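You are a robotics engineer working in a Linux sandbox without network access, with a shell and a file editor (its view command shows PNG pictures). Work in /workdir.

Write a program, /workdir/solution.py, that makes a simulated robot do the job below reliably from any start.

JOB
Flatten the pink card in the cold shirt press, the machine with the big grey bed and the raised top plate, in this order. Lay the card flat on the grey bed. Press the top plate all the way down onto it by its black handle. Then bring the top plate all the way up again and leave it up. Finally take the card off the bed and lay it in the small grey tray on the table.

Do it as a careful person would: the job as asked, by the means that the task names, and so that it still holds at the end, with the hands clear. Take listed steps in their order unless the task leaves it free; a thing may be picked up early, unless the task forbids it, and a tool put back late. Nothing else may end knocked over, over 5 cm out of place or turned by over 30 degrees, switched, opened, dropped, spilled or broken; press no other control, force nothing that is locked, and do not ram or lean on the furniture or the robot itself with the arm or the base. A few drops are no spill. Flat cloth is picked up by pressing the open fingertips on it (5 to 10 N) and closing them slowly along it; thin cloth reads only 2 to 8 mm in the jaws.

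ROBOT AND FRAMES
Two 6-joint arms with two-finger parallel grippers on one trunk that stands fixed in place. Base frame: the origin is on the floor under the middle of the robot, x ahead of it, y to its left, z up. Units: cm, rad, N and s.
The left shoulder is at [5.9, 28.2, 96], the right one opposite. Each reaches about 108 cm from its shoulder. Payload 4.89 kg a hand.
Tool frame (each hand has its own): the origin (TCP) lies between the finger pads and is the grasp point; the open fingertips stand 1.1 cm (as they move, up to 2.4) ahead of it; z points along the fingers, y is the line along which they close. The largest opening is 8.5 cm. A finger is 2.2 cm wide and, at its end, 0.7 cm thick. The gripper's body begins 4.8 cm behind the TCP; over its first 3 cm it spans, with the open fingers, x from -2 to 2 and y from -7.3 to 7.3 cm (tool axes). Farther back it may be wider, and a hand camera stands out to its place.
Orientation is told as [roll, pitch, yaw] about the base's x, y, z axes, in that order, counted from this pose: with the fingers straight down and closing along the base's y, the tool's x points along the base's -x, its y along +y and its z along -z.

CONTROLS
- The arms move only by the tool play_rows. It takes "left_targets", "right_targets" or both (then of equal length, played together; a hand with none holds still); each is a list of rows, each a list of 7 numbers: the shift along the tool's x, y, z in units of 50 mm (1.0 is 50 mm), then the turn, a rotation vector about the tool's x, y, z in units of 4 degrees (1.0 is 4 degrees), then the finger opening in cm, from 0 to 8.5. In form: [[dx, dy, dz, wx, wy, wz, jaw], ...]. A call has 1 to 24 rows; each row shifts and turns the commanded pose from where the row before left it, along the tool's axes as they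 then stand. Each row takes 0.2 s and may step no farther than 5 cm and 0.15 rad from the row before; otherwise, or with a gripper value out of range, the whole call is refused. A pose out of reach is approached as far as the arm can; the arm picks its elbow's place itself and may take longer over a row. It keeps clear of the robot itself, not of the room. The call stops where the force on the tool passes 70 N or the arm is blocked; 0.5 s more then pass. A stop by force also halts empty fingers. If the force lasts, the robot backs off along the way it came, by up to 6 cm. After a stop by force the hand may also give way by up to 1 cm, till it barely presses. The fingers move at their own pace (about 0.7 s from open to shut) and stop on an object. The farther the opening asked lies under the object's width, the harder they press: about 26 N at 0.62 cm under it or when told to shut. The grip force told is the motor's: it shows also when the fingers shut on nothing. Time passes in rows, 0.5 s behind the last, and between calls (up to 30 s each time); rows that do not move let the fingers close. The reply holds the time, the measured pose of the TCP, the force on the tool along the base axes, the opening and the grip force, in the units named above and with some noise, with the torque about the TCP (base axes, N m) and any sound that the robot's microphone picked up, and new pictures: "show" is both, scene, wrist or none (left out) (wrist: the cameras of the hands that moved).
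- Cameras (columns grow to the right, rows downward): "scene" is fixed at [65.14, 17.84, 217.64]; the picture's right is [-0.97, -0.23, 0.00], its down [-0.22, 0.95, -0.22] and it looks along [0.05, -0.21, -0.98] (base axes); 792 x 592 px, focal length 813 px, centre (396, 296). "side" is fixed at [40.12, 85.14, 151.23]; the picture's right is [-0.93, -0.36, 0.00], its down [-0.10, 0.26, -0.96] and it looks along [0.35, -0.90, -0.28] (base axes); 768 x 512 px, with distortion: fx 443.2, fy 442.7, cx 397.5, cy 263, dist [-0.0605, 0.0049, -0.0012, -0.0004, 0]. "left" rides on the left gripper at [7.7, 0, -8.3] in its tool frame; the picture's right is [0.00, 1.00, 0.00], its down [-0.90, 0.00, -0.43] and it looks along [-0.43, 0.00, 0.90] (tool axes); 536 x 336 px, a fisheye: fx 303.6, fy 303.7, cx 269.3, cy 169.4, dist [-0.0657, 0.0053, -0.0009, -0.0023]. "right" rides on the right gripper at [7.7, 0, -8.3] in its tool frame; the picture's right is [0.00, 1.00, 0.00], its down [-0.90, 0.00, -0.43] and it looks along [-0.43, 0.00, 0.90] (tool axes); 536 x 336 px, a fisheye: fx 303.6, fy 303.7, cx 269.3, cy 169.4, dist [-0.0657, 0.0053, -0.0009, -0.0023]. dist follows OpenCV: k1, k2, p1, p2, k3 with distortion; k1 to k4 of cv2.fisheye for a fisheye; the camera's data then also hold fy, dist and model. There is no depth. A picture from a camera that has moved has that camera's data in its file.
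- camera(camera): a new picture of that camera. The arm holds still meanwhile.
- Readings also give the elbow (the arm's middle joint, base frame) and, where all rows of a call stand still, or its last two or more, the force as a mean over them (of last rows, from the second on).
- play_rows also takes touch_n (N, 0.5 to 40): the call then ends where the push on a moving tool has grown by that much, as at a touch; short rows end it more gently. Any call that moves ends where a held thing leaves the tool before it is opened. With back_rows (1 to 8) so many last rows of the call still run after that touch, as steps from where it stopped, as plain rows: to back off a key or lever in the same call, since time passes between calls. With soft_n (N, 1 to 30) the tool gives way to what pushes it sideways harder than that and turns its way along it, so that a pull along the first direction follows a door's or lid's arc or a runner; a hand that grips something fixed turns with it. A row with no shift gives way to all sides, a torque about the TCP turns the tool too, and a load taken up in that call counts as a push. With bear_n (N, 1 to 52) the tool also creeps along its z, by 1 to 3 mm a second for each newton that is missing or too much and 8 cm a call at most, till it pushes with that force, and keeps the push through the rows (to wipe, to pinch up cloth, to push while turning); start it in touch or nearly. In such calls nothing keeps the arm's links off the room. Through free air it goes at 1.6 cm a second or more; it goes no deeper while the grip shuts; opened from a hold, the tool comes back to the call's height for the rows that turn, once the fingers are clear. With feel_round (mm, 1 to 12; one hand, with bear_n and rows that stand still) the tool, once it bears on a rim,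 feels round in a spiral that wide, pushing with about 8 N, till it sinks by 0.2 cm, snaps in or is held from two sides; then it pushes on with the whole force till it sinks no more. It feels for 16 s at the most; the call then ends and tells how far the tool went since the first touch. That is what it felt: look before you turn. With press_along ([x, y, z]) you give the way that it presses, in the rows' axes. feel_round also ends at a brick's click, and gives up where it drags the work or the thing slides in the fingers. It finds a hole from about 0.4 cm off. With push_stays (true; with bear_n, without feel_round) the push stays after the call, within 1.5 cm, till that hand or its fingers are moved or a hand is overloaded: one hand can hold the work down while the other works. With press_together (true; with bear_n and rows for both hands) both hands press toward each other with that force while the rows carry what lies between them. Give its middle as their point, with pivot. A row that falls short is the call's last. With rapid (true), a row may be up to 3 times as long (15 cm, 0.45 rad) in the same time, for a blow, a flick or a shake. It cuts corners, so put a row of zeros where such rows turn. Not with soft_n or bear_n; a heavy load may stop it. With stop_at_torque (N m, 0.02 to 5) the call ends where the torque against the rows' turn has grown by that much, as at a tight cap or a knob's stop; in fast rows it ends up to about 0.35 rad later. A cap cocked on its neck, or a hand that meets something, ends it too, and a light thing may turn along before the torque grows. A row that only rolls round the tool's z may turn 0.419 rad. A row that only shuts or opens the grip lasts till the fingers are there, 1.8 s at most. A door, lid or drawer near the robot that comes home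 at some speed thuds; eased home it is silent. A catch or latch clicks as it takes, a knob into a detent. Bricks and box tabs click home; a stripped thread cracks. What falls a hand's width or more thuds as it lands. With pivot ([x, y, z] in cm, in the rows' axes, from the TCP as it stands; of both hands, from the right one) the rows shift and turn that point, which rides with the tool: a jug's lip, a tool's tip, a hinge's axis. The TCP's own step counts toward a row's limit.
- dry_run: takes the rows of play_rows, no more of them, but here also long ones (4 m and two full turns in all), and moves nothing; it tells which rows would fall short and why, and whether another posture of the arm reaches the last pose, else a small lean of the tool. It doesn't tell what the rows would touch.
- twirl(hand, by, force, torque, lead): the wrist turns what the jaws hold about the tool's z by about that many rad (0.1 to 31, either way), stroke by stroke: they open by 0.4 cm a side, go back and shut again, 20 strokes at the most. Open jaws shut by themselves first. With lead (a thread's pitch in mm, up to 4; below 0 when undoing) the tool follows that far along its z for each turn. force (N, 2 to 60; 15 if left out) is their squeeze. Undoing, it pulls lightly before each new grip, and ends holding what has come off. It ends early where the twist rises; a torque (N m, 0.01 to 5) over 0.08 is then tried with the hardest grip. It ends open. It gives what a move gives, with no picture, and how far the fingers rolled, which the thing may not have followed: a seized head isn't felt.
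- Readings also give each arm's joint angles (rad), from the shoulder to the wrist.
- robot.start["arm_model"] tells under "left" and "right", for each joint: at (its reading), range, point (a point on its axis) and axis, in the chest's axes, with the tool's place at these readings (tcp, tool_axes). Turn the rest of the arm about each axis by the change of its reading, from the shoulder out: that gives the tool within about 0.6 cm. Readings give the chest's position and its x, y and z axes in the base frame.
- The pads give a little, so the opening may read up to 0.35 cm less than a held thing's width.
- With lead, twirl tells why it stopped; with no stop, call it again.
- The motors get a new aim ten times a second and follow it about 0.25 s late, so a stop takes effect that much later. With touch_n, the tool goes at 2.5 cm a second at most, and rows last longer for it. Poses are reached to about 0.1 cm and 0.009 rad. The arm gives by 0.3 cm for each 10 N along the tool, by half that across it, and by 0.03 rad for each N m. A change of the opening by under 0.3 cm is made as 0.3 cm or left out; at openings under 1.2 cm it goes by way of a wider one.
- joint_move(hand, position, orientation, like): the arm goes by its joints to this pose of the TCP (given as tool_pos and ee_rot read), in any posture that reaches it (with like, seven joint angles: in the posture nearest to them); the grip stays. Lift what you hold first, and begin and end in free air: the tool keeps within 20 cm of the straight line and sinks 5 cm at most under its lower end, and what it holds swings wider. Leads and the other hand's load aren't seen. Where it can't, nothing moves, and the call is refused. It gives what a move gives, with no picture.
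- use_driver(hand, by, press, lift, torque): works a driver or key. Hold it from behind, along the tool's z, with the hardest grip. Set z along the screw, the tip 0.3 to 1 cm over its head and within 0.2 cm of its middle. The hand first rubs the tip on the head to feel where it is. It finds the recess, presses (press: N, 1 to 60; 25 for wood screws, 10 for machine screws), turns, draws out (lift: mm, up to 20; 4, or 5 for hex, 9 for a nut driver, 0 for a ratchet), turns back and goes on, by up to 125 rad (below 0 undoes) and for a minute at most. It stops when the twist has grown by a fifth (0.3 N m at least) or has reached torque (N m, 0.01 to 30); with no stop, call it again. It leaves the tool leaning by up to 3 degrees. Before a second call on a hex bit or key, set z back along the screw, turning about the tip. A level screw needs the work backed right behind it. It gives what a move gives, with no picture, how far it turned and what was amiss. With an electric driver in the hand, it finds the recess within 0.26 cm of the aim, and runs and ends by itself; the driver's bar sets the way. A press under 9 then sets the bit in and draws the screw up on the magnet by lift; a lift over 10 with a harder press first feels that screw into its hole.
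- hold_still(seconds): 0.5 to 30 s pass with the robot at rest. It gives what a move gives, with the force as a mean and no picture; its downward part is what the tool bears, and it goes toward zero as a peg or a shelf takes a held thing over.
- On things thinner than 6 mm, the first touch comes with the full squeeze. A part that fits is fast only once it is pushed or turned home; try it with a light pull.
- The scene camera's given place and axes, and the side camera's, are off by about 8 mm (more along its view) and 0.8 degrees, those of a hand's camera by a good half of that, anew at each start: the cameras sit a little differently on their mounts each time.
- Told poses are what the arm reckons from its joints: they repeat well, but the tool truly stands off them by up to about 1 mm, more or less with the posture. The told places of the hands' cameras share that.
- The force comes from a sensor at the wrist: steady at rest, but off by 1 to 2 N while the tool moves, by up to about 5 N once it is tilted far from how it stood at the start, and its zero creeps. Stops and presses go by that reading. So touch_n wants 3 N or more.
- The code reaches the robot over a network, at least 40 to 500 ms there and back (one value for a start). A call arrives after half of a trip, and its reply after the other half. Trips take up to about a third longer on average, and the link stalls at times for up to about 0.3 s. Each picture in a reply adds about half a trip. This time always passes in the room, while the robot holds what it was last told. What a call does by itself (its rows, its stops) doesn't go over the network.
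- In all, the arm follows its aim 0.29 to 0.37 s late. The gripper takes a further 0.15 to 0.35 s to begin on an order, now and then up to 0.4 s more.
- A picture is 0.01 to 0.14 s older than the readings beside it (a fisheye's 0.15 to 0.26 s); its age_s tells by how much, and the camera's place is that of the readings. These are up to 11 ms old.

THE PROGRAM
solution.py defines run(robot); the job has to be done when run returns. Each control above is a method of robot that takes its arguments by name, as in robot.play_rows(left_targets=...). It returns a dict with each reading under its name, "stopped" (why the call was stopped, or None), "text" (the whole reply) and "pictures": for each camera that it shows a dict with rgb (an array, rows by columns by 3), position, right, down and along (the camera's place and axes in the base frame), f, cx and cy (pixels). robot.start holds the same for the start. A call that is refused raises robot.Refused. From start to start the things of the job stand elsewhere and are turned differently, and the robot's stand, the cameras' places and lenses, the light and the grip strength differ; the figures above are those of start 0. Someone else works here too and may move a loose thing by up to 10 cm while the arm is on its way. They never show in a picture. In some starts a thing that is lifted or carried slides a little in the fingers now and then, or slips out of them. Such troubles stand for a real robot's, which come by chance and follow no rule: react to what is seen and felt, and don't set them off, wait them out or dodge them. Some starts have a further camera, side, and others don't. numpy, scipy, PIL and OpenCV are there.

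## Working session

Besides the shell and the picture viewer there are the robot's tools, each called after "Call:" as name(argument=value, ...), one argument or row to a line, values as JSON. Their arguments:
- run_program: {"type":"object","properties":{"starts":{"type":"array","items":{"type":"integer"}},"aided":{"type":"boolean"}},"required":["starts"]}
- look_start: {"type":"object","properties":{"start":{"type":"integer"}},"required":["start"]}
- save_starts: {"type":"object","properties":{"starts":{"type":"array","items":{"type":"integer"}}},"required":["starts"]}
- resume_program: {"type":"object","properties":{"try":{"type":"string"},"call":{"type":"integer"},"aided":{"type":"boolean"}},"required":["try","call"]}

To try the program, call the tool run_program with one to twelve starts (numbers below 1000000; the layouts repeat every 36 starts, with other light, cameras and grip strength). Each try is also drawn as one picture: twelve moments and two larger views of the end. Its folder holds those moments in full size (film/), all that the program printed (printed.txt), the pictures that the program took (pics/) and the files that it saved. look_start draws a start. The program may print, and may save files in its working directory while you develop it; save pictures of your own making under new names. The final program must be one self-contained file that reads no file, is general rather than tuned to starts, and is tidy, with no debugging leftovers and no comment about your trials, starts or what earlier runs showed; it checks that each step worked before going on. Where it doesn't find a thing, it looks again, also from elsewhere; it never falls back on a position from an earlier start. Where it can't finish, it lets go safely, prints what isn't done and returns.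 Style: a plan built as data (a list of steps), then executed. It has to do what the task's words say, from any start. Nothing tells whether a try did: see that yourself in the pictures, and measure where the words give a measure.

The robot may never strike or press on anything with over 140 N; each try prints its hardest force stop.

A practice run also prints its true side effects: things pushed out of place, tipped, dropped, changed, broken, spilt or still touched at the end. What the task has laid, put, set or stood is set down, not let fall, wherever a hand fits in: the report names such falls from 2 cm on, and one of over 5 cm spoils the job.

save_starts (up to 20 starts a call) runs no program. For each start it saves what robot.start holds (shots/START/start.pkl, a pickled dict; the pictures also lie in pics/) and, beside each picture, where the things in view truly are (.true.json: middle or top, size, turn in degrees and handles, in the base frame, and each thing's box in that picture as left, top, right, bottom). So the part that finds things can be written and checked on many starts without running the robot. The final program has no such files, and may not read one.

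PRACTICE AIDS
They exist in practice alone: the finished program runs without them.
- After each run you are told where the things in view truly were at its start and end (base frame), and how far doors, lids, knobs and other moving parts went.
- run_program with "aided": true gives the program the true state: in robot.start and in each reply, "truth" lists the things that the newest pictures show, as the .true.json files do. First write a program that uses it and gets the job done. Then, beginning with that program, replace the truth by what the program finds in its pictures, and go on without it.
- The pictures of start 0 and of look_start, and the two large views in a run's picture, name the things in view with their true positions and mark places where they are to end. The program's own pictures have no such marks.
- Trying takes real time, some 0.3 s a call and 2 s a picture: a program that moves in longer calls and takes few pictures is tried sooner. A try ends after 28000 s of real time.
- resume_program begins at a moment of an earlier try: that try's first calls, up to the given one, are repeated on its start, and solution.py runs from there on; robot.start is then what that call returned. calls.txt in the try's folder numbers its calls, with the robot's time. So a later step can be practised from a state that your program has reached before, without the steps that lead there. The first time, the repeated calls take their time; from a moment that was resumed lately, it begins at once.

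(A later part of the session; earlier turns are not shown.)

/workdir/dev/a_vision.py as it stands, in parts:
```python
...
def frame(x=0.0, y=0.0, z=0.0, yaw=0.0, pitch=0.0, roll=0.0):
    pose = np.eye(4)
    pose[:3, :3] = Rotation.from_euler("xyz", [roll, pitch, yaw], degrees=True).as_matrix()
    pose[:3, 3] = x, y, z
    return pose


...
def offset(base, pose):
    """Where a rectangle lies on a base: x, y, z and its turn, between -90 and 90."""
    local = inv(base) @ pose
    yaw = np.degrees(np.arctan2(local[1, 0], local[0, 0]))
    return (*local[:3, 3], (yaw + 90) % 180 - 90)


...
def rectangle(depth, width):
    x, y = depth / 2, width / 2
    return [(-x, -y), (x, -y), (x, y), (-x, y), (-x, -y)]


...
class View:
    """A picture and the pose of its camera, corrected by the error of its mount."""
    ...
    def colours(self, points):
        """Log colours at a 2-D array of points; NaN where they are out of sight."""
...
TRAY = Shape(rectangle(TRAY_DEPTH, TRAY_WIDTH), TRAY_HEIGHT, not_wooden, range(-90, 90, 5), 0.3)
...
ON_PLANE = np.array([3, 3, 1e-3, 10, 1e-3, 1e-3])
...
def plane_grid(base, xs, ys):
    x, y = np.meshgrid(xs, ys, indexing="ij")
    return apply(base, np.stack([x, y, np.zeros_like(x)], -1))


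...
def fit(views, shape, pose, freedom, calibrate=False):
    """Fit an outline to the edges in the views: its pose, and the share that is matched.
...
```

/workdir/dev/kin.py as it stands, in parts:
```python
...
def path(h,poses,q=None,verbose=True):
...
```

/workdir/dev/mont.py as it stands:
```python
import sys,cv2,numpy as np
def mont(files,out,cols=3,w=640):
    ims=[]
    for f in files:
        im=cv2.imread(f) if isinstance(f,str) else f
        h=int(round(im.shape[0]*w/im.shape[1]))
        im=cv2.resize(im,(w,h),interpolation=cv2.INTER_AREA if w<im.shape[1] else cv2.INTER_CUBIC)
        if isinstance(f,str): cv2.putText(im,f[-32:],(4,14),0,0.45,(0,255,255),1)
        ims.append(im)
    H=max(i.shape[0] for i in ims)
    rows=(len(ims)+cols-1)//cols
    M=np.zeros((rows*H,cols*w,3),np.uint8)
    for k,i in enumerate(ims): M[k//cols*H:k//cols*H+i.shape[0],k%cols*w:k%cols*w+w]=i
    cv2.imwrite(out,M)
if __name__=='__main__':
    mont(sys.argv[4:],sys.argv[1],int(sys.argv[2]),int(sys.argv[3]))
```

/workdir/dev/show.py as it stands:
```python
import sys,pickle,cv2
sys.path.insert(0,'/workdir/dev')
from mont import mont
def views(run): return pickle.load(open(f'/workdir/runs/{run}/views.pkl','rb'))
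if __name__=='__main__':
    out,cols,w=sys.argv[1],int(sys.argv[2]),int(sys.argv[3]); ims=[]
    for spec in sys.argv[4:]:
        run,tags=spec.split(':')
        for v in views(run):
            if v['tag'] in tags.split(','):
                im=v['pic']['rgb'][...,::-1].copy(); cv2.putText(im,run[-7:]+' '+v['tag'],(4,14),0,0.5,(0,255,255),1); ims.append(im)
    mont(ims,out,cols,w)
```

Call:
run_program(
  starts=[120,121,122,123,124,125,126,127,128,129,131,135],
  aided=true,
)

```text
start 120: the program ran to its end; ended at 356 s after 153 calls; force stops 0; side effects: none; picture: runs/013_start120/film.png
truly, at the start (base frame, cm): tape log card middle [62.5, -4.5, 86.1], turned 17.0 degrees; shirt press bed top [87.0, -1.0, 95.0], turned -90.0 degrees; shirt press platen middle [95.1, -1.0, 117.4], turned to 55.0 degrees (shut 0.0, open 55.0); blank badge tray top [63.0, -20.0, 86.3], turned -90.0 degrees; blank badge tray middle [63.0, -20.0, 87.0], turned -90.0 degrees; old notes cassette middle [64.0, -37.0, 86.4], turned -85.0 degrees; badge press lever middle [92.5, -41.0, 126.8], turned to -0.0 degrees (shut 0.0, open 60.0)
truly, at the end (base frame, cm): tape log card middle [63.0, -20.5, 86.4], turned 90.0 degrees; shirt press bed top [87.0, -1.0, 95.0], turned -90.0 degrees; shirt press platen middle [95.1, -1.0, 117.4], turned to 55.0 degrees (shut 0.0, open 55.0); blank badge tray top [63.1, -20.0, 86.3], turned -90.0 degrees; old notes cassette middle [64.0, -37.0, 86.4], turned -85.0 degrees; blank badge tray middle [63.1, -20.0, 87.0], turned -90.0 degrees; scrap tape reel middle [66.0, -54.0, 86.5], turned 15.0 degrees
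truly, parts that move: shirt press platen turns from 0 (shut) to 55 (open) degrees: 55 at the start, 0.2 to 55 on the way, 55 at the end; badge press lever turns from 0 (shut) to 60 (open) degrees: -0 at the start, -0 to -0 on the way, -0 at the end; shirt press switch turns from 0 (shut) to 50 (open) degrees: -0 at the start, -0 to -0 on the way, -0 at the end; badge press ram slides from 0 (shut) to 52 (open) mm: 0 at the start, 0 to 0 on the way, 0 at the end
Done: the card was pressed and lies in the tray.

start 121: the program ran to its end; ended at 948 s after 534 calls; force stops 0; side effects: none; picture: runs/013_start121/film.png
truly, at the start (base frame, cm): tape log card middle [61.7, 3.7, 86.1], turned -49.0 degrees; shirt press bed top [87.0, -1.0, 95.0], turned -90.0 degrees; shirt press platen middle [95.1, -1.0, 117.4], turned to 55.0 degrees (shut 0.0, open 55.0); blank badge tray top [63.0, -20.0, 86.3], turned -90.0 degrees; blank badge tray middle [63.0, -20.0, 87.0], turned -90.0 degrees; old notes cassette middle [64.0, -37.0, 86.4], turned -85.0 degrees; badge press lever middle [92.5, -41.0, 126.8], turned to -0.0 degrees (shut 0.0, open 60.0)
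truly, at the end (base frame, cm): tape log card middle [62.8, -19.9, 86.4], turned -91.0 degrees; shirt press bed top [87.0, -1.0, 95.0], turned -90.0 degrees; shirt press platen middle [95.1, -1.0, 117.4], turned to 55.0 degrees (shut 0.0, open 55.0); blank badge tray top [63.1, -20.0, 86.3], turned -90.0 degrees; old notes cassette middle [64.0, -37.0, 86.4], turned -85.0 degrees; blank badge tray middle [63.1, -20.0, 87.0], turned -90.0 degrees; scrap tape reel middle [66.0, -54.0, 86.5], turned 15.0 degrees
truly, parts that move: shirt press platen turns from 0 (shut) to 55 (open) degrees: 55 at the start, 0.2 to 55 on the way, 55 at the end; badge press lever turns from 0 (shut) to 60 (open) degrees: -0 at the start, -0 to -0 on the way, -0 at the end; badge press ram slides from 0 (shut) to 52 (open) mm: 0 at the start, 0 to 0 on the way, 0 at the end; shirt press switch turns from 0 (shut) to 50 (open) degrees: -0 at the start, -0 to -0 on the way, -0 at the end
Setback in slide_to_edge: the card would not come to the edge
Setback in check_in_tray: the card does not lie in the tray
Setback in slide_to_edge: the card would not come to the edge
Setback in check_in_tray: the card does not lie in the tray
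Setback in slide_to_edge: the card would not come to the edge
Setback in check_in_tray: the card does not lie in the tray
Done: the card was pressed and lies in the tray.

start 122: the program ran to its end; ended at 331 s after 152 calls; force stops 0; side effects: none; picture: runs/013_start122/film.png
truly, at the start (base frame, cm): tape log card middle [62.1, 9.1, 86.1], turned 47.0 degrees; shirt press bed top [87.0, 4.0, 95.0], turned -90.0 degrees; shirt press platen middle [95.1, 4.0, 117.4], turned to 55.0 degrees (shut 0.0, open 55.0); blank badge tray top [63.0, -15.0, 86.3], turned -90.0 degrees; old notes cassette middle [64.0, -32.0, 86.4], turned -85.0 degrees; blank badge tray middle [63.0, -15.0, 87.0], turned -90.0 degrees; badge press lever middle [92.5, -36.0, 126.8], turned to -0.0 degrees (shut 0.0, open 60.0); scrap tape reel middle [66.0, -49.0, 86.5], turned 15.0 degrees
truly, at the end (base frame, cm): tape log card middle [62.9, -15.4, 86.4], turned 90.0 degrees; shirt press bed top [87.0, 4.0, 95.0], turned -90.0 degrees; shirt press platen middle [95.1, 4.0, 117.4], turned to 55.0 degrees (shut 0.0, open 55.0); blank badge tray top [63.0, -15.0, 86.3], turned -90.0 degrees; old notes cassette middle [64.0, -32.0, 86.4], turned -85.0 degrees; scrap tape reel middle [66.0, -49.0, 86.5], turned 15.0 degrees; blank badge tray middle [63.0, -15.0, 87.0], turned -90.0 degrees
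truly, parts that move: shirt press platen turns from 0 (shut) to 55 (open) degrees: 55 at the start, 0.2 to 55 on the way, 55 at the end; badge press lever turns from 0 (shut) to 60 (open) degrees: -0 at the start, -0 to -0 on the way, -0 at the end; bulk eraser switch turns from 0 (shut) to 50 (open) degrees: -0 at the start, -0 to -0 on the way, -0 at the end; shirt press switch turns from 0 (shut) to 50 (open) degrees: -0 at the start, -0 to -0 on the way, -0 at the end; badge press ram slides from 0 (shut) to 52 (open) mm: 0 at the start, 0 to 0 on the way, 0 at the end
Done: the card was pressed and lies in the tray.

start 123: the program ran to its end; ended at 383 s after 171 calls; force stops 0; side effects: none; picture: runs/013_start123/film.png
truly, at the start (base frame, cm): tape log card middle [62.4, -3.6, 86.1], turned -141.0 degrees; shirt press bed top [87.0, -1.0, 95.0], turned -90.0 degrees; shirt press platen middle [95.1, -1.0, 117.4], turned to 55.0 degrees (shut 0.0, open 55.0); blank badge tray top [63.0, -20.0, 86.3], turned -90.0 degrees; blank badge tray middle [63.0, -20.0, 87.0], turned -90.0 degrees; old notes cassette middle [64.0, -37.0, 86.4], turned -85.0 degrees; badge press lever middle [92.5, -41.0, 126.8], turned to -0.0 degrees (shut 0.0, open 60.0)
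truly, at the end (base frame, cm): tape log card middle [63.1, -19.7, 86.4], turned -90.0 degrees; shirt press bed top [87.0, -1.0, 95.0], turned -90.0 degrees; shirt press platen middle [95.1, -1.0, 117.4], turned to 55.0 degrees (shut 0.0, open 55.0); blank badge tray top [63.1, -20.0, 86.3], turned -90.0 degrees; old notes cassette middle [64.0, -37.0, 86.4], turned -85.0 degrees; blank badge tray middle [63.1, -20.0, 87.0], turned -90.0 degrees; scrap tape reel middle [66.0, -54.0, 86.5], turned 15.0 degrees
truly, parts that move: shirt press platen turns from 0 (shut) to 55 (open) degrees: 55 at the start, 0.2 to 55 on the way, 55 at the end; badge press lever turns from 0 (shut) to 60 (open) degrees: -0 at the start, -0 to -0 on the way, -0 at the end; badge press ram slides from 0 (shut) to 52 (open) mm: 0 at the start, 0 to 0 on the way, 0 at the end; shirt press switch turns from 0 (shut) to 50 (open) degrees: -0 at the start, -0 to -0 on the way, -0 at the end
Done: the card was pressed and lies in the tray.

start 124: the program ran to its end; ended at 323 s after 151 calls; force stops 0; side effects: none; picture: runs/013_start124/film.png
truly, at the start (base frame, cm): tape log card middle [63.4, -0.5, 86.1], turned -68.0 degrees; shirt press bed top [87.0, -1.0, 95.0], turned -90.0 degrees; shirt press platen middle [95.1, -1.0, 117.4], turned to 55.0 degrees (shut 0.0, open 55.0); blank badge tray top [63.0, -20.0, 86.3], turned -90.0 degrees; blank badge tray middle [63.0, -20.0, 87.0], turned -90.0 degrees; old notes cassette middle [64.0, -37.0, 86.4], turned -85.0 degrees; badge press lever middle [92.5, -41.0, 126.8], turned to -0.0 degrees (shut 0.0, open 60.0)
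truly, at the end (base frame, cm): tape log card middle [62.8, -19.8, 86.4], turned -92.0 degrees; shirt press bed top [87.0, -1.0, 95.0], turned -90.0 degrees; shirt press platen middle [95.1, -1.0, 117.4], turned to 55.0 degrees (shut 0.0, open 55.0); blank badge tray top [63.0, -20.0, 86.3], turned -90.0 degrees; old notes cassette middle [64.0, -37.0, 86.4], turned -85.0 degrees; blank badge tray middle [63.0, -20.0, 87.0], turned -90.0 degrees; scrap tape reel middle [66.0, -54.0, 86.5], turned 15.0 degrees
truly, parts that move: shirt press platen turns from 0 (shut) to 55 (open) degrees: 55 at the start, 0.2 to 55 on the way, 55 at the end; badge press lever turns from 0 (shut) to 60 (open) degrees: -0 at the start, -0 to -0 on the way, -0 at the end; shirt press switch turns from 0 (shut) to 50 (open) degrees: -0 at the start, -0 to -0 on the way, -0 at the end; badge press ram slides from 0 (shut) to 52 (open) mm: 0 at the start, 0 to 0 on the way, 0 at the end
Done: the card was pressed and lies in the tray.

start 125: the program ran to its end; ended at 317 s after 152 calls; force stops 0; side effects: none; picture: runs/013_start125/film.png
truly, at the start (base frame, cm): tape log card middle [62.4, 2.6, 86.1], turned -153.0 degrees; shirt press bed top [87.0, -1.0, 95.0], turned -90.0 degrees; shirt press platen middle [95.1, -1.0, 117.4], turned to 55.0 degrees (shut 0.0, open 55.0); blank badge tray top [63.0, -20.0, 86.3], turned -90.0 degrees; blank badge tray middle [63.0, -20.0, 87.0], turned -90.0 degrees; old notes cassette middle [64.0, -37.0, 86.4], turned -85.0 degrees; badge press lever middle [92.5, -41.0, 126.8], turned to -0.0 degrees (shut 0.0, open 60.0)
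truly, at the end (base frame, cm): tape log card middle [63.0, -20.5, 86.4], turned -91.0 degrees; shirt press bed top [87.0, -1.0, 95.0], turned -90.0 degrees; shirt press platen middle [95.1, -1.0, 117.4], turned to 55.0 degrees (shut 0.0, open 55.0); blank badge tray top [63.0, -20.0, 86.3], turned -90.0 degrees; old notes cassette middle [64.0, -37.0, 86.4], turned -85.0 degrees; blank badge tray middle [63.0, -20.0, 87.0], turned -90.0 degrees; scrap tape reel middle [66.0, -54.0, 86.5], turned 15.0 degrees
truly, parts that move: shirt press platen turns from 0 (shut) to 55 (open) degrees: 55 at the start, 0.2 to 55 on the way, 55 at the end; badge press lever turns from 0 (shut) to 60 (open) degrees: -0 at the start, -0 to -0 on the way, -0 at the end; badge press ram slides from 0 (shut) to 52 (open) mm: 0 at the start, 0 to 0 on the way, 0 at the end; shirt press switch turns from 0 (shut) to 50 (open) degrees: -0 at the start, -0 to -0 on the way, -0 at the end
Done: the card was pressed and lies in the tray.

start 126: the program ran to its end; ended at 379 s after 152 calls; force stops 0; side effects: none; picture: runs/013_start126/film.png
truly, at the start (base frame, cm): tape log card middle [59.3, -3.7, 86.1], turned 82.0 degrees; shirt press bed top [87.0, -1.0, 95.0], turned -90.0 degrees; shirt press platen middle [95.1, -1.0, 117.4], turned to 55.0 degrees (shut 0.0, open 55.0); blank badge tray top [63.0, -20.0, 86.3], turned -90.0 degrees; blank badge tray middle [63.0, -20.0, 87.0], turned -90.0 degrees; old notes cassette middle [64.0, -37.0, 86.4], turned -85.0 degrees; badge press lever middle [92.5, -41.0, 126.8], turned to -0.0 degrees (shut 0.0, open 60.0)
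truly, at the end (base frame, cm): tape log card middle [62.9, -20.6, 86.4], turned 88.0 degrees; shirt press bed top [87.0, -1.0, 95.0], turned -90.0 degrees; shirt press platen middle [95.1, -1.0, 117.4], turned to 55.0 degrees (shut 0.0, open 55.0); blank badge tray top [63.0, -20.0, 86.3], turned -90.0 degrees; old notes cassette middle [64.0, -37.0, 86.4], turned -85.0 degrees; blank badge tray middle [63.0, -20.0, 87.0], turned -90.0 degrees; scrap tape reel middle [66.0, -54.0, 86.5], turned 15.0 degrees
truly, parts that move: shirt press platen turns from 0 (shut) to 55 (open) degrees: 55 at the start, 0.2 to 55 on the way, 55 at the end; badge press lever turns from 0 (shut) to 60 (open) degrees: -0 at the start, -0 to -0 on the way, -0 at the end; shirt press switch turns from 0 (shut) to 50 (open) degrees: -0 at the start, -0 to -0 on the way, -0 at the end; badge press ram slides from 0 (shut) to 52 (open) mm: 0 at the start, 0 to 0 on the way, 0 at the end
Done: the card was pressed and lies in the tray.

start 127: the program ran to its end; ended at 375 s after 153 calls; force stops 0; side effects: none; picture: runs/013_start127/film.png
truly, at the start (base frame, cm): tape log card middle [68.3, 11.8, 86.1], turned 57.0 degrees; shirt press bed top [92.0, 9.0, 95.0], turned -90.0 degrees; shirt press platen middle [100.1, 9.0, 117.4], turned to 55.0 degrees (shut 0.0, open 55.0); blank badge tray top [68.0, -10.0, 86.3], turned -90.0 degrees; old notes cassette middle [69.0, -27.0, 86.4], turned -85.0 degrees; blank badge tray middle [68.0, -10.0, 87.0], turned -90.0 degrees; scrap tape reel middle [71.0, -44.0, 86.5], turned 15.0 degrees
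truly, at the end (base frame, cm): tape log card middle [67.7, -9.9, 86.4], turned 91.0 degrees; shirt press bed top [92.0, 9.0, 95.0], turned -90.0 degrees; shirt press platen middle [100.1, 9.0, 117.4], turned to 55.0 degrees (shut 0.0, open 55.0); blank badge tray top [68.0, -10.0, 86.3], turned -90.0 degrees; old notes cassette middle [69.0, -27.0, 86.4], turned -85.0 degrees; scrap tape reel middle [71.0, -44.0, 86.5], turned 15.0 degrees; blank badge tray middle [68.0, -10.0, 87.0], turned -90.0 degrees
truly, parts that move: shirt press platen turns from 0 (shut) to 55 (open) degrees: 55 at the start, 0.2 to 55 on the way, 55 at the end; badge press ram slides from 0 (shut) to 52 (open) mm: 0 at the start, 0 to 0 on the way, 0 at the end; shirt press switch turns from 0 (shut) to 50 (open) degrees: -0 at the start, -0 to -0 on the way, -0 at the end; badge press lever turns from 0 (shut) to 60 (open) degrees: -0 at the start, -0 to -0 on the way, -0 at the end
Done: the card was pressed and lies in the tray.

start 128: the program ran to its end; ended at 325 s after 153 calls; force stops 0; side effects: none; picture: runs/013_start128/film.png
truly, at the start (base frame, cm): tape log card middle [61.6, -3.2, 86.1], turned 57.0 degrees; shirt press bed top [87.0, -1.0, 95.0], turned -90.0 degrees; shirt press platen middle [95.1, -1.0, 117.4], turned to 55.0 degrees (shut 0.0, open 55.0); blank badge tray top [63.0, -20.0, 86.3], turned -90.0 degrees; blank badge tray middle [63.0, -20.0, 87.0], turned -90.0 degrees; old notes cassette middle [64.0, -37.0, 86.4], turned -85.0 degrees; badge press lever middle [92.5, -41.0, 126.8], turned to -0.0 degrees (shut 0.0, open 60.0)
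truly, at the end (base frame, cm): tape log card middle [63.0, -19.9, 86.4], turned 89.0 degrees; shirt press bed top [87.0, -1.0, 95.0], turned -90.0 degrees; shirt press platen middle [95.1, -1.0, 117.4], turned to 55.0 degrees (shut 0.0, open 55.0); blank badge tray top [63.1, -20.0, 86.3], turned -90.0 degrees; old notes cassette middle [64.0, -37.0, 86.4], turned -85.0 degrees; blank badge tray middle [63.1, -20.0, 87.0], turned -90.0 degrees; scrap tape reel middle [66.0, -54.0, 86.5], turned 15.0 degrees
truly, parts that move: shirt press platen turns from 0 (shut) to 55 (open) degrees: 55 at the start, 0.2 to 55 on the way, 55 at the end; badge press lever turns from 0 (shut) to 60 (open) degrees: -0 at the start, -0 to -0 on the way, -0 at the end; badge press ram slides from 0 (shut) to 52 (open) mm: 0 at the start, 0 to 0 on the way, 0 at the end; shirt press switch turns from 0 (shut) to 50 (open) degrees: -0 at the start, -0 to -0 on the way, -0 at the end
Done: the card was pressed and lies in the tray.

start 129: the program ran to its end; ended at 371 s after 153 calls; force stops 0; side effects: none; picture: runs/013_start129/film.png
truly, at the start (base frame, cm): tape log card middle [62.8, 0.7, 86.1], turned -134.0 degrees; shirt press bed top [87.0, -1.0, 95.0], turned -90.0 degrees; shirt press platen middle [95.1, -1.0, 117.4], turned to 55.0 degrees (shut 0.0, open 55.0); blank badge tray top [63.0, -20.0, 86.3], turned -90.0 degrees; blank badge tray middle [63.0, -20.0, 87.0], turned -90.0 degrees; old notes cassette middle [64.0, -37.0, 86.4], turned -85.0 degrees; badge press lever middle [92.5, -41.0, 126.8], turned to -0.0 degrees (shut 0.0, open 60.0)
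truly, at the end (base frame, cm): tape log card middle [62.9, -19.8, 86.4], turned -91.0 degrees; shirt press bed top [87.0, -1.0, 95.0], turned -90.0 degrees; shirt press platen middle [95.1, -1.0, 117.4], turned to 55.0 degrees (shut 0.0, open 55.0); blank badge tray top [63.0, -20.0, 86.3], turned -90.0 degrees; old notes cassette middle [64.0, -37.0, 86.4], turned -85.0 degrees; blank badge tray middle [63.0, -20.0, 87.0], turned -90.0 degrees; scrap tape reel middle [66.0, -54.0, 86.5], turned 15.0 degrees
truly, parts that move: shirt press platen turns from 0 (shut) to 55 (open) degrees: 55 at the start, 0.2 to 55 on the way, 55 at the end; badge press lever turns from 0 (shut) to 60 (open) degrees: -0 at the start, -0 to -0 on the way, -0 at the end; badge press ram slides from 0 (shut) to 52 (open) mm: 0 at the start, 0 to 0 on the way, 0 at the end; shirt press switch turns from 0 (shut) to 50 (open) degrees: -0 at the start, -0 to -0 on the way, -0 at the end
Done: the card was pressed and lies in the tray.

start 131: the program ran to its end; ended at 326 s after 151 calls; force stops 0; side effects: none; picture: runs/013_start131/film.png
truly, at the start (base frame, cm): tape log card middle [62.4, 12.9, 86.1], turned 152.0 degrees; shirt press bed top [87.0, 9.0, 95.0], turned -90.0 degrees; shirt press platen middle [95.1, 9.0, 117.4], turned to 55.0 degrees (shut 0.0, open 55.0); blank badge tray top [63.0, -10.0, 86.3], turned -90.0 degrees; old notes cassette middle [64.0, -27.0, 86.4], turned -85.0 degrees; badge press lever middle [92.5, -31.0, 126.8], turned to -0.0 degrees (shut 0.0, open 60.0); scrap tape reel middle [66.0, -44.0, 86.5], turned 15.0 degrees; blank badge tray middle [63.0, -10.0, 87.0], turned -90.0 degrees
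truly, at the end (base frame, cm): tape log card middle [63.1, -9.8, 86.4], turned 90.0 degrees; shirt press bed top [87.0, 9.0, 95.0], turned -90.0 degrees; shirt press platen middle [95.1, 9.0, 117.4], turned to 55.0 degrees (shut 0.0, open 55.0); blank badge tray top [63.0, -10.0, 86.3], turned -90.0 degrees; old notes cassette middle [64.0, -27.0, 86.4], turned -85.0 degrees; scrap tape reel middle [66.0, -44.0, 86.5], turned 15.0 degrees; blank badge tray middle [63.0, -10.0, 87.0], turned -90.0 degrees; bulk eraser switch middle [76.0, -54.0, 90.3], turned to -0.0 degrees (shut 0.0, open 50.0); sticky tape reel middle [66.2, -64.0, 86.5], turned 25.0 degrees
truly, parts that move: shirt press platen turns from 0 (shut) to 55 (open) degrees: 55 at the start, 0.2 to 55 on the way, 55 at the end; badge press lever turns from 0 (shut) to 60 (open) degrees: -0 at the start, -0 to -0 on the way, -0 at the end; bulk eraser switch turns from 0 (shut) to 50 (open) degrees: -0 at the start, -0 to -0 on the way, -0 at the end; shirt press switch turns from 0 (shut) to 50 (open) degrees: -0 at the start, -0 to -0 on the way, -0 at the end; badge press ram slides from 0 (shut) to 52 (open) mm: 0 at the start, 0 to 0 on the way, 0 at the end
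Done: the card was pressed and lies in the tray.

start 135: the program ran to its end; ended at 338 s after 151 calls; force stops 0; side effects: none; picture: runs/013_start135/film.png
truly, at the start (base frame, cm): tape log card middle [61.7, -5.7, 86.1], turned 179.0 degrees; shirt press bed top [87.0, -1.0, 95.0], turned -90.0 degrees; shirt press platen middle [95.1, -1.0, 117.4], turned to 55.0 degrees (shut 0.0, open 55.0); blank badge tray top [63.0, -20.0, 86.3], turned -90.0 degrees; blank badge tray middle [63.0, -20.0, 87.0], turned -90.0 degrees; old notes cassette middle [64.0, -37.0, 86.4], turned -85.0 degrees; badge press lever middle [92.5, -41.0, 126.8], turned to -0.0 degrees (shut 0.0, open 60.0)
truly, at the end (base frame, cm): tape log card middle [62.8, -19.8, 86.4], turned 91.0 degrees; shirt press bed top [87.0, -1.0, 95.0], turned -90.0 degrees; shirt press platen middle [95.1, -1.0, 117.4], turned to 55.0 degrees (shut 0.0, open 55.0); blank badge tray top [63.0, -20.0, 86.3], turned -90.0 degrees; old notes cassette middle [64.0, -37.0, 86.4], turned -85.0 degrees; blank badge tray middle [63.0, -20.0, 87.0], turned -90.0 degrees; scrap tape reel middle [66.0, -54.0, 86.5], turned 15.0 degrees
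truly, parts that move: shirt press platen turns from 0 (shut) to 55 (open) degrees: 55 at the start, 0.2 to 55 on the way, 55 at the end; badge press lever turns from 0 (shut) to 60 (open) degrees: -0 at the start, -0 to -0 on the way, -0 at the end; badge press ram slides from 0 (shut) to 52 (open) mm: 0 at the start, 0 to 0 on the way, 0 at the end; shirt press switch turns from 0 (shut) to 50 (open) degrees: -0 at the start, -0 to -0 on the way, -0 at the end
Done: the card was pressed and lies in the tray.
```

```bash
cd /workdir; grep -n "SETBACK" runs/013_start121/log.txt | head -2; awk '/== plate 5/{c++} c>=2' runs/013_start121/log.txt | grep -v "search\|CAM\|      fit" | sed -n 5,52p | cut -c1-150; echo; grep "== card \|stayed F\|== held\|drag_card\|push_card" runs/013_start123/log.txt | cut -c1-130
```

```text
317:SETBACK slide_to_edge the card would not come to the edge
337:SETBACK check_in_tray the card does not lie in the tray
   == tray [ 63.01 -19.93  88.14  -0.02] err [ 0.01  0.07  0.14 -0.02] 
#114 find_card t=240 l p=[ 72.67  -0.23 109.32] F=[-0.5  0.1 -0.3] gap=8.52 g=0.1 
   == card [77.8  -0.83 95.38 -2.14] err [-0.1   0.06  0.14 -0.14] ('flat', np.True_)
#117 press_down t=243 l p=[77.77 -0.81 99.36] F=[-0.5 -0.1  0.1] gap=8.52 g=0.1 
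   == card_stayed False
#120 find_card t=246 l p=[ 72.65  -0.2  109.33] F=[ 0.1  0.  -0.5] gap=8.52 g=0.1 
#123 find_card t=249 l p=[ 73.99   5.15 109.46] F=[-0.6 -0.3 -0.2] gap=8.52 g=0.0 
   == card [83.36  5.1  95.38 -1.87] err [-0.04 -0.01  0.14  0.13] ('flat', np.True_)
#126 press_down t=254 l p=[79.07  5.13 99.54] F=[-0.5 -0.1 -0.1] gap=3.0 g=0.1 
   == card_stayed True
#129 press_down t=257 l p=[79.05  5.15 97.62] F=[ 0.1 -0.4  0.1] gap=3.0 g=0.3 ('touch_n', 3) TOUCH
#130 press_down t=259 l p=[79.03  5.12 97.55] F=[-1.3  0.2  5.9] gap=3.0 g=0.2 ('bear_n', 6) 
#131 drag_card t=262 l p=[70.8  -0.84 97.4 ] F=[3.7 1.  6. ] gap=3.0 g=0.1 ('bear_n', 6) 
#132 drag_card t=264 l p=[70.62 -0.9  99.1 ] F=[-0.5 -0.1 -0.9] gap=3.0 g=0.1 
#133 find_card t=267 l p=[ 72.65  -0.28 109.38] F=[-0.3 -0.3 -0.7] gap=8.52 g=0.1 
#136 find_card t=270 l p=[ 74.06   5.07 109.45] F=[-0.2 -0.6 -0.5] gap=8.52 g=0.1 
   == card [83.36  5.06 95.38 -1.93] err [-0.04  0.06  0.14  0.07] ('flat', np.True_)
#139 press_down t=275 l p=[79.05  5.08 99.64] F=[-0.4 -0.1 -0.1] gap=3.03 g=0.1 
   == card_stayed True
#142 press_down t=279 l p=[79.07  5.09 97.62] F=[-0.6  0.2  0.2] gap=3.03 g=0.0 ('touch_n', 3) TOUCH
#143 press_down t=280 l p=[79.03  5.07 97.55] F=[-1.7  0.2  6.1] gap=3.03 g=0.4 ('bear_n', 6) 
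#144 drag_card t=284 l p=[70.72 -0.97 97.38] F=[3.6 1.3 6.2] gap=3.03 g=0.5 ('bear_n', 6) 
#145 drag_card t=285 l p=[70.61 -0.93 99.07] F=[ 0.1 -0.1 -0.9] gap=3.03 g=0.1 
#146 find_card t=289 l p=[ 72.66  -0.41 109.45] F=[ 0.   0.1 -0.7] gap=8.52 g=0.0 
#149 find_card t=291 l p=[ 73.99   5.12 109.42] F=[-0.3 -0.3 -0.4] gap=8.52 g=0.0 
   == card [83.36  5.05 95.38 -1.9 ] err [-0.04  0.04  0.14  0.1 ] ('flat', np.True_)
#152 press_down t=296 l p=[79.01  5.08 99.64] F=[ 0.   0.2 -0.2] gap=2.97 g=0.1 
   == card_stayed True
#155 press_down t=300 l p=[78.98  5.09 97.58] F=[-0.2 -0.3  0.7] gap=2.97 g=0.3 ('touch_n', 3) TOUCH
#156 press_down t=301 l p=[78.98  5.09 97.55] F=[-0.9  0.5  5.7] gap=2.97 g=0.4 ('bear_n', 6) 
#157 drag_card t=305 l p=[70.88 -0.88 97.38] F=[3.2 1.6 6.2] gap=3.0 g=0.1 ('bear_n', 6) 
#158 drag_card t=306 l p=[70.77 -0.85 99.08] F=[-0.5 -0.1 -0.5] gap=2.97 g=0.0 
#159 find_card t=310 l p=[ 72.67  -0.43 109.4 ] F=[-0.1  0.2 -0.5] gap=8.52 g=0.0 
#162 find_card t=313 l p=[ 73.99   5.05 109.41] F=[-0.4 -0.6 -0.3] gap=8.52 g=0.1 
   == card [83.37  5.04 95.38 -1.92] err [-0.03  0.04  0.14  0.08] ('flat', np.True_)
#165 press_down t=318 l p=[78.98  5.07 99.61] F=[-0.3 -0.4  0. ] gap=3.0 g=0.1 
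   == card_stayed True
#168 press_down t=321 l p=[78.96  5.05 97.57] F=[-0.5  0.2  0.8] gap=3.0 g=0.0 ('touch_n', 3) TOUCH
#169 press_down t=322 l p=[78.96  5.05 97.53] F=[-1.4  0.7  5.9] gap=3.0 g=0.2 ('bear_n', 6) 
#170 drag_card t=326 l p=[70.67 -0.95 97.38] F=[2.1 0.8 4.3] gap=3.0 g=0.5 ('bear_n', 6) 
#171 drag_card t=328 l p=[70.59 -0.94 99.11] F=[-0.5  0.1 -0.5] gap=3.0 g=0.1 
#172 find_card t=331 l p=[ 72.61  -0.27 109.37] F=[ 0.  -0.3 -0.4] gap=8.52 g=0.1 
#175 find_card t=334 l p=[ 73.98   5.   109.46] F=[-0.4 -0.4 -0.2] gap=8.52 g=0.0 
   == card [83.41  5.02 95.38 -1.91] err [0.01 0.02 0.14 0.09] ('flat', np.True_)
#178 press_down t=339 l p=[79.09  5.12 99.61] F=[ 0.  -0.1 -0.1] gap=3.03 g=0.0 
   == card_stayed True
#181 press_down t=342 l p=[79.09  5.11 97.63] F=[-0.9 -0.6  1.3] gap=3.03 g=0.0 ('touch_n', 3) TOUCH
#182 press_down t=344 l p=[79.09  5.1  97.55] F=[-1.2  0.   5.5] gap=3.03 g=0.1 ('bear_n', 6) 

   == card [ 62.43  -3.63  86.44 -51.4 ] err [ 0.04  0.    0.2  -0.4 ] 
   == card [ 62.45  -3.59  86.44 -51.42] err [ 0.03  0.05  0.2  -0.42] ('flat', np.True_)
#47 drag_card t=92 l p=[61.21 -0.02 88.59] F=[ 1.3 -1.8  5.1] gap=3.04 g=0.3 ('bear_n', 6) 
#48 drag_card t=94 l p=[61.17  0.05 90.35] F=[0.  0.1 0. ] gap=3.04 g=0.2 
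   == card [ 61.21  -0.67  86.44 -51.11] err [-0.02  0.03  0.2  -0.11] ('flat', np.True_)
#57 push_card t=118 l p=[59.27 -0.67 87.08] F=[1.7 0.4 2.7] gap=8.5 g=1.0 ('bear_n', 4) 
#58 push_card t=120 l p=[57.02 -0.64 87.02] F=[-0.6  0.8  2.5] gap=8.57 g=1.0 ('bear_n', 4) 
#59 push_card t=122 l p=[57.13 -0.62 89.99] F=[-0.5  0.1 -0.3] gap=8.47 g=0.0 
   == card [57.26 -0.76 86.44 -0.11] err [ 0.06  0.04  0.2  -0.11] ('flat', np.True_)
   == card [78.1  -0.83 95.44  0.65] err [ 0.1  -0.03  0.2  -0.35] ('flat', np.True_)
   == card [78.12 -0.83 95.44  0.66] err [ 0.12 -0.03  0.2  -0.34] ('flat', np.True_)
   == card_stayed False
   == card [80.44  8.28 95.44  0.56] err [ 0.04 -0.02  0.2  -0.44] ('flat', np.True_)
#132 drag_card t=300 l p=[73.96 -0.97 97.61] F=[1.  2.2 6.2] gap=3.01 g=0.4 ('bear_n', 6) 
#133 drag_card t=301 l p=[73.81 -1.07 99.29] F=[-0.2 -0.1 -0.5] gap=3.01 g=0.1 
   == card [75.22 -0.7  95.44  0.93] err [ 0.02 -0.    0.2  -0.07] ('flat', np.True_)
#142 push_card t=319 l p=[71.2  -0.66 95.97] F=[-1.3  0.8  2.2] gap=8.61 g=0.4 ('bear_n', 4) 
#143 push_card t=321 l p=[71.18 -0.68 98.9 ] F=[-0.7  0.4 -0.6] gap=8.5 g=0.0 
   == card [71.29 -0.65 95.44  0.32] err [0.09 0.05 0.2  0.32] ('flat', np.True_)
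   == held [ 60.6  -20.11  91.77   0.34] err [ 0.1  -0.21 -0.07  0.34] 
   == card [ 63.16 -19.94  86.44   0.17] err [ 0.06 -0.24 -0.1   0.17] ('flat', np.True_)
```

```bash
cd /workdir; cat > dev/stat.py <<'E'
import sys,glob,re,numpy as np
np.set_printoptions(precision=2,suppress=True,linewidth=200)
A={}
for f in sorted(sum([glob.glob(f'runs/{p}*/log.txt') for p in sys.argv[1:]],[])):
    where=''; 
    for l in open(f):
        m=re.match(r'#\d+ (\w+)',l)
        if m: where=m[1]
        m=re.match(r'\s+== (\w+) \[.*\] err \[(.*?)\]',l)
        if m: A.setdefault(('err',m[1],where),[]).append(np.array(m[2].split(),float))
        m=re.match(r'\s+fit (\w+) (\d) share (\S+)',l)
        if m and where!='find_card': A.setdefault(('share',m[1],m[2],where),[]).append([float(m[3])])
        m=re.match(r'\s+search (\w+) contrast (\S+)',l)
        if m and where!='find_card': A.setdefault(('contrast',m[1],where),[]).append([float(m[2])])
        m=re.match(r'\s+== plate (\S+) true (\S+)',l)
        if m: A.setdefault(('plate',where),[]).append([float(m[1])])
for k,v in A.items():
    v=np.array(v); print(*k,len(v),v.min(0),v.max(0))
E
python3 dev/stat.py 012 013; grep -h "leant\|hardest\|heard" runs/013*/log.txt | sed -E 's/.*(heard: \w+|the \w+ \w+ leant.*|hardest.*)/\1/' | sort | uniq -c
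```

```text
contrast card find_card_and_table 14 [0.77] [0.99]
share card 1 find_card_and_table 14 [0.99] [1.]
share card 4 find_card_and_table 14 [0.93] [1.]
contrast table find_card_and_table 14 [0.17] [0.33]
share table 2 find_card_and_table 14 [0.51] [0.73]
err card find_card_and_table 14 [-0.1  -0.08 -0.09 -0.63] [0.11 0.1  0.2  0.48]
err table find_card_and_table 14 [-0.08 -4.2  -0.09 -0.37] [0.1  9.2  0.2  0.15]
contrast bed find_bed 14 [0.51] [0.72]
share bed 1 find_bed 14 [0.72] [1.]
share bed 2 find_bed 14 [0.54] [0.73]
err bed find_bed 14 [ 0.02 -0.07 -0.09 -0.27] [0.22 0.24 0.2  0.17]
err table find_bed 14 [-0.07 -0.01 -0.09 -0.37] [0.1  0.25 0.2  0.15]
contrast tray find_tray 62 [0.59] [0.87]
share tray 1 find_tray 62 [0.49] [0.99]
err tray find_tray 62 [-0.02 -0.42 -0.09 -0.35] [0.19 0.17 0.2  0.21]
plate find_handle 28 [54.8] [55.]
err card find_card 130 [-0.13 -0.3  -0.39 -0.72] [0.17 0.29 0.2  0.67]
share card 1 card_stayed 99 [0.] [1.]
plate turn_plate 14 [0.] [0.27]
contrast card hover_over_tray 14 [0.88] [0.92]
share card 1 hover_over_tray 14 [0.79] [0.93]
err held hover_over_tray 14 [-0.13 -0.24 -0.14 -0.66] [0.17 0.21 0.05 0.88]
contrast tray hover_over_tray 14 [0.4] [0.56]
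share tray 1 hover_over_tray 14 [0.43] [0.64]
err tray hover_over_tray 14 [-0.11 -0.67 -0.09 -0.67] [0.09 0.2  0.2  0.18]
err tray find_card 17 [-0.57 -0.07 -0.09 -0.43] [0.22 0.2  0.2  0.44]
     12 heard: click
```

```bash
cd /workdir; cat > dev/t4.py <<'E'
import sys,glob; sys.path.insert(0,'dev')
from a_vision import *
from show import views as vw
from mont import mont
np.set_printoptions(precision=2,suppress=True,linewidth=200)
A=np.array; ims=[]
def ortho(w,t,z=0):
    g=plane_grid(t@frame(z=z),np.arange(8,-8,-0.05),np.arange(11,-11,-0.05)); c=w.colours(g)
    im=np.clip(np.exp(np.nan_to_num(c))-4,0,255).astype(np.uint8)[...,::-1].copy()
    cv2.rectangle(im,(int(3.5/0.05),int(3.5/0.05)),(int(18.5/0.05),int(12.5/0.05)),(0,255,0),1); return im
for r in sys.argv[1:]:
    V=vw(r); k=[v for v in V if v['where']=='find_tray'][-1],[v for v in V if v['where']=='hover_over_tray'][-1]
    for v in k:
        t=v['truth']['blank badge tray']; t=frame(t['centre'][0],t['centre'][1],88,yaw=t['yaw']+90)
        w=View(v['pic'],v['mount']); p,m=fit([w],TRAY,t,ON_PLANE); im=ortho(w,t)
        cv2.putText(im,r[-3:]+' '+str(A(offset(t,p))[:2]),(4,14),0,0.5,(0,255,255),1); ims.append(im)
mont(ims,'dev/m1.png',4,400)
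E
python3 dev/t4.py 013_start120 013_start126 013_start122 013_start125 013_start128 013_start131
```

```text
(no output)
```

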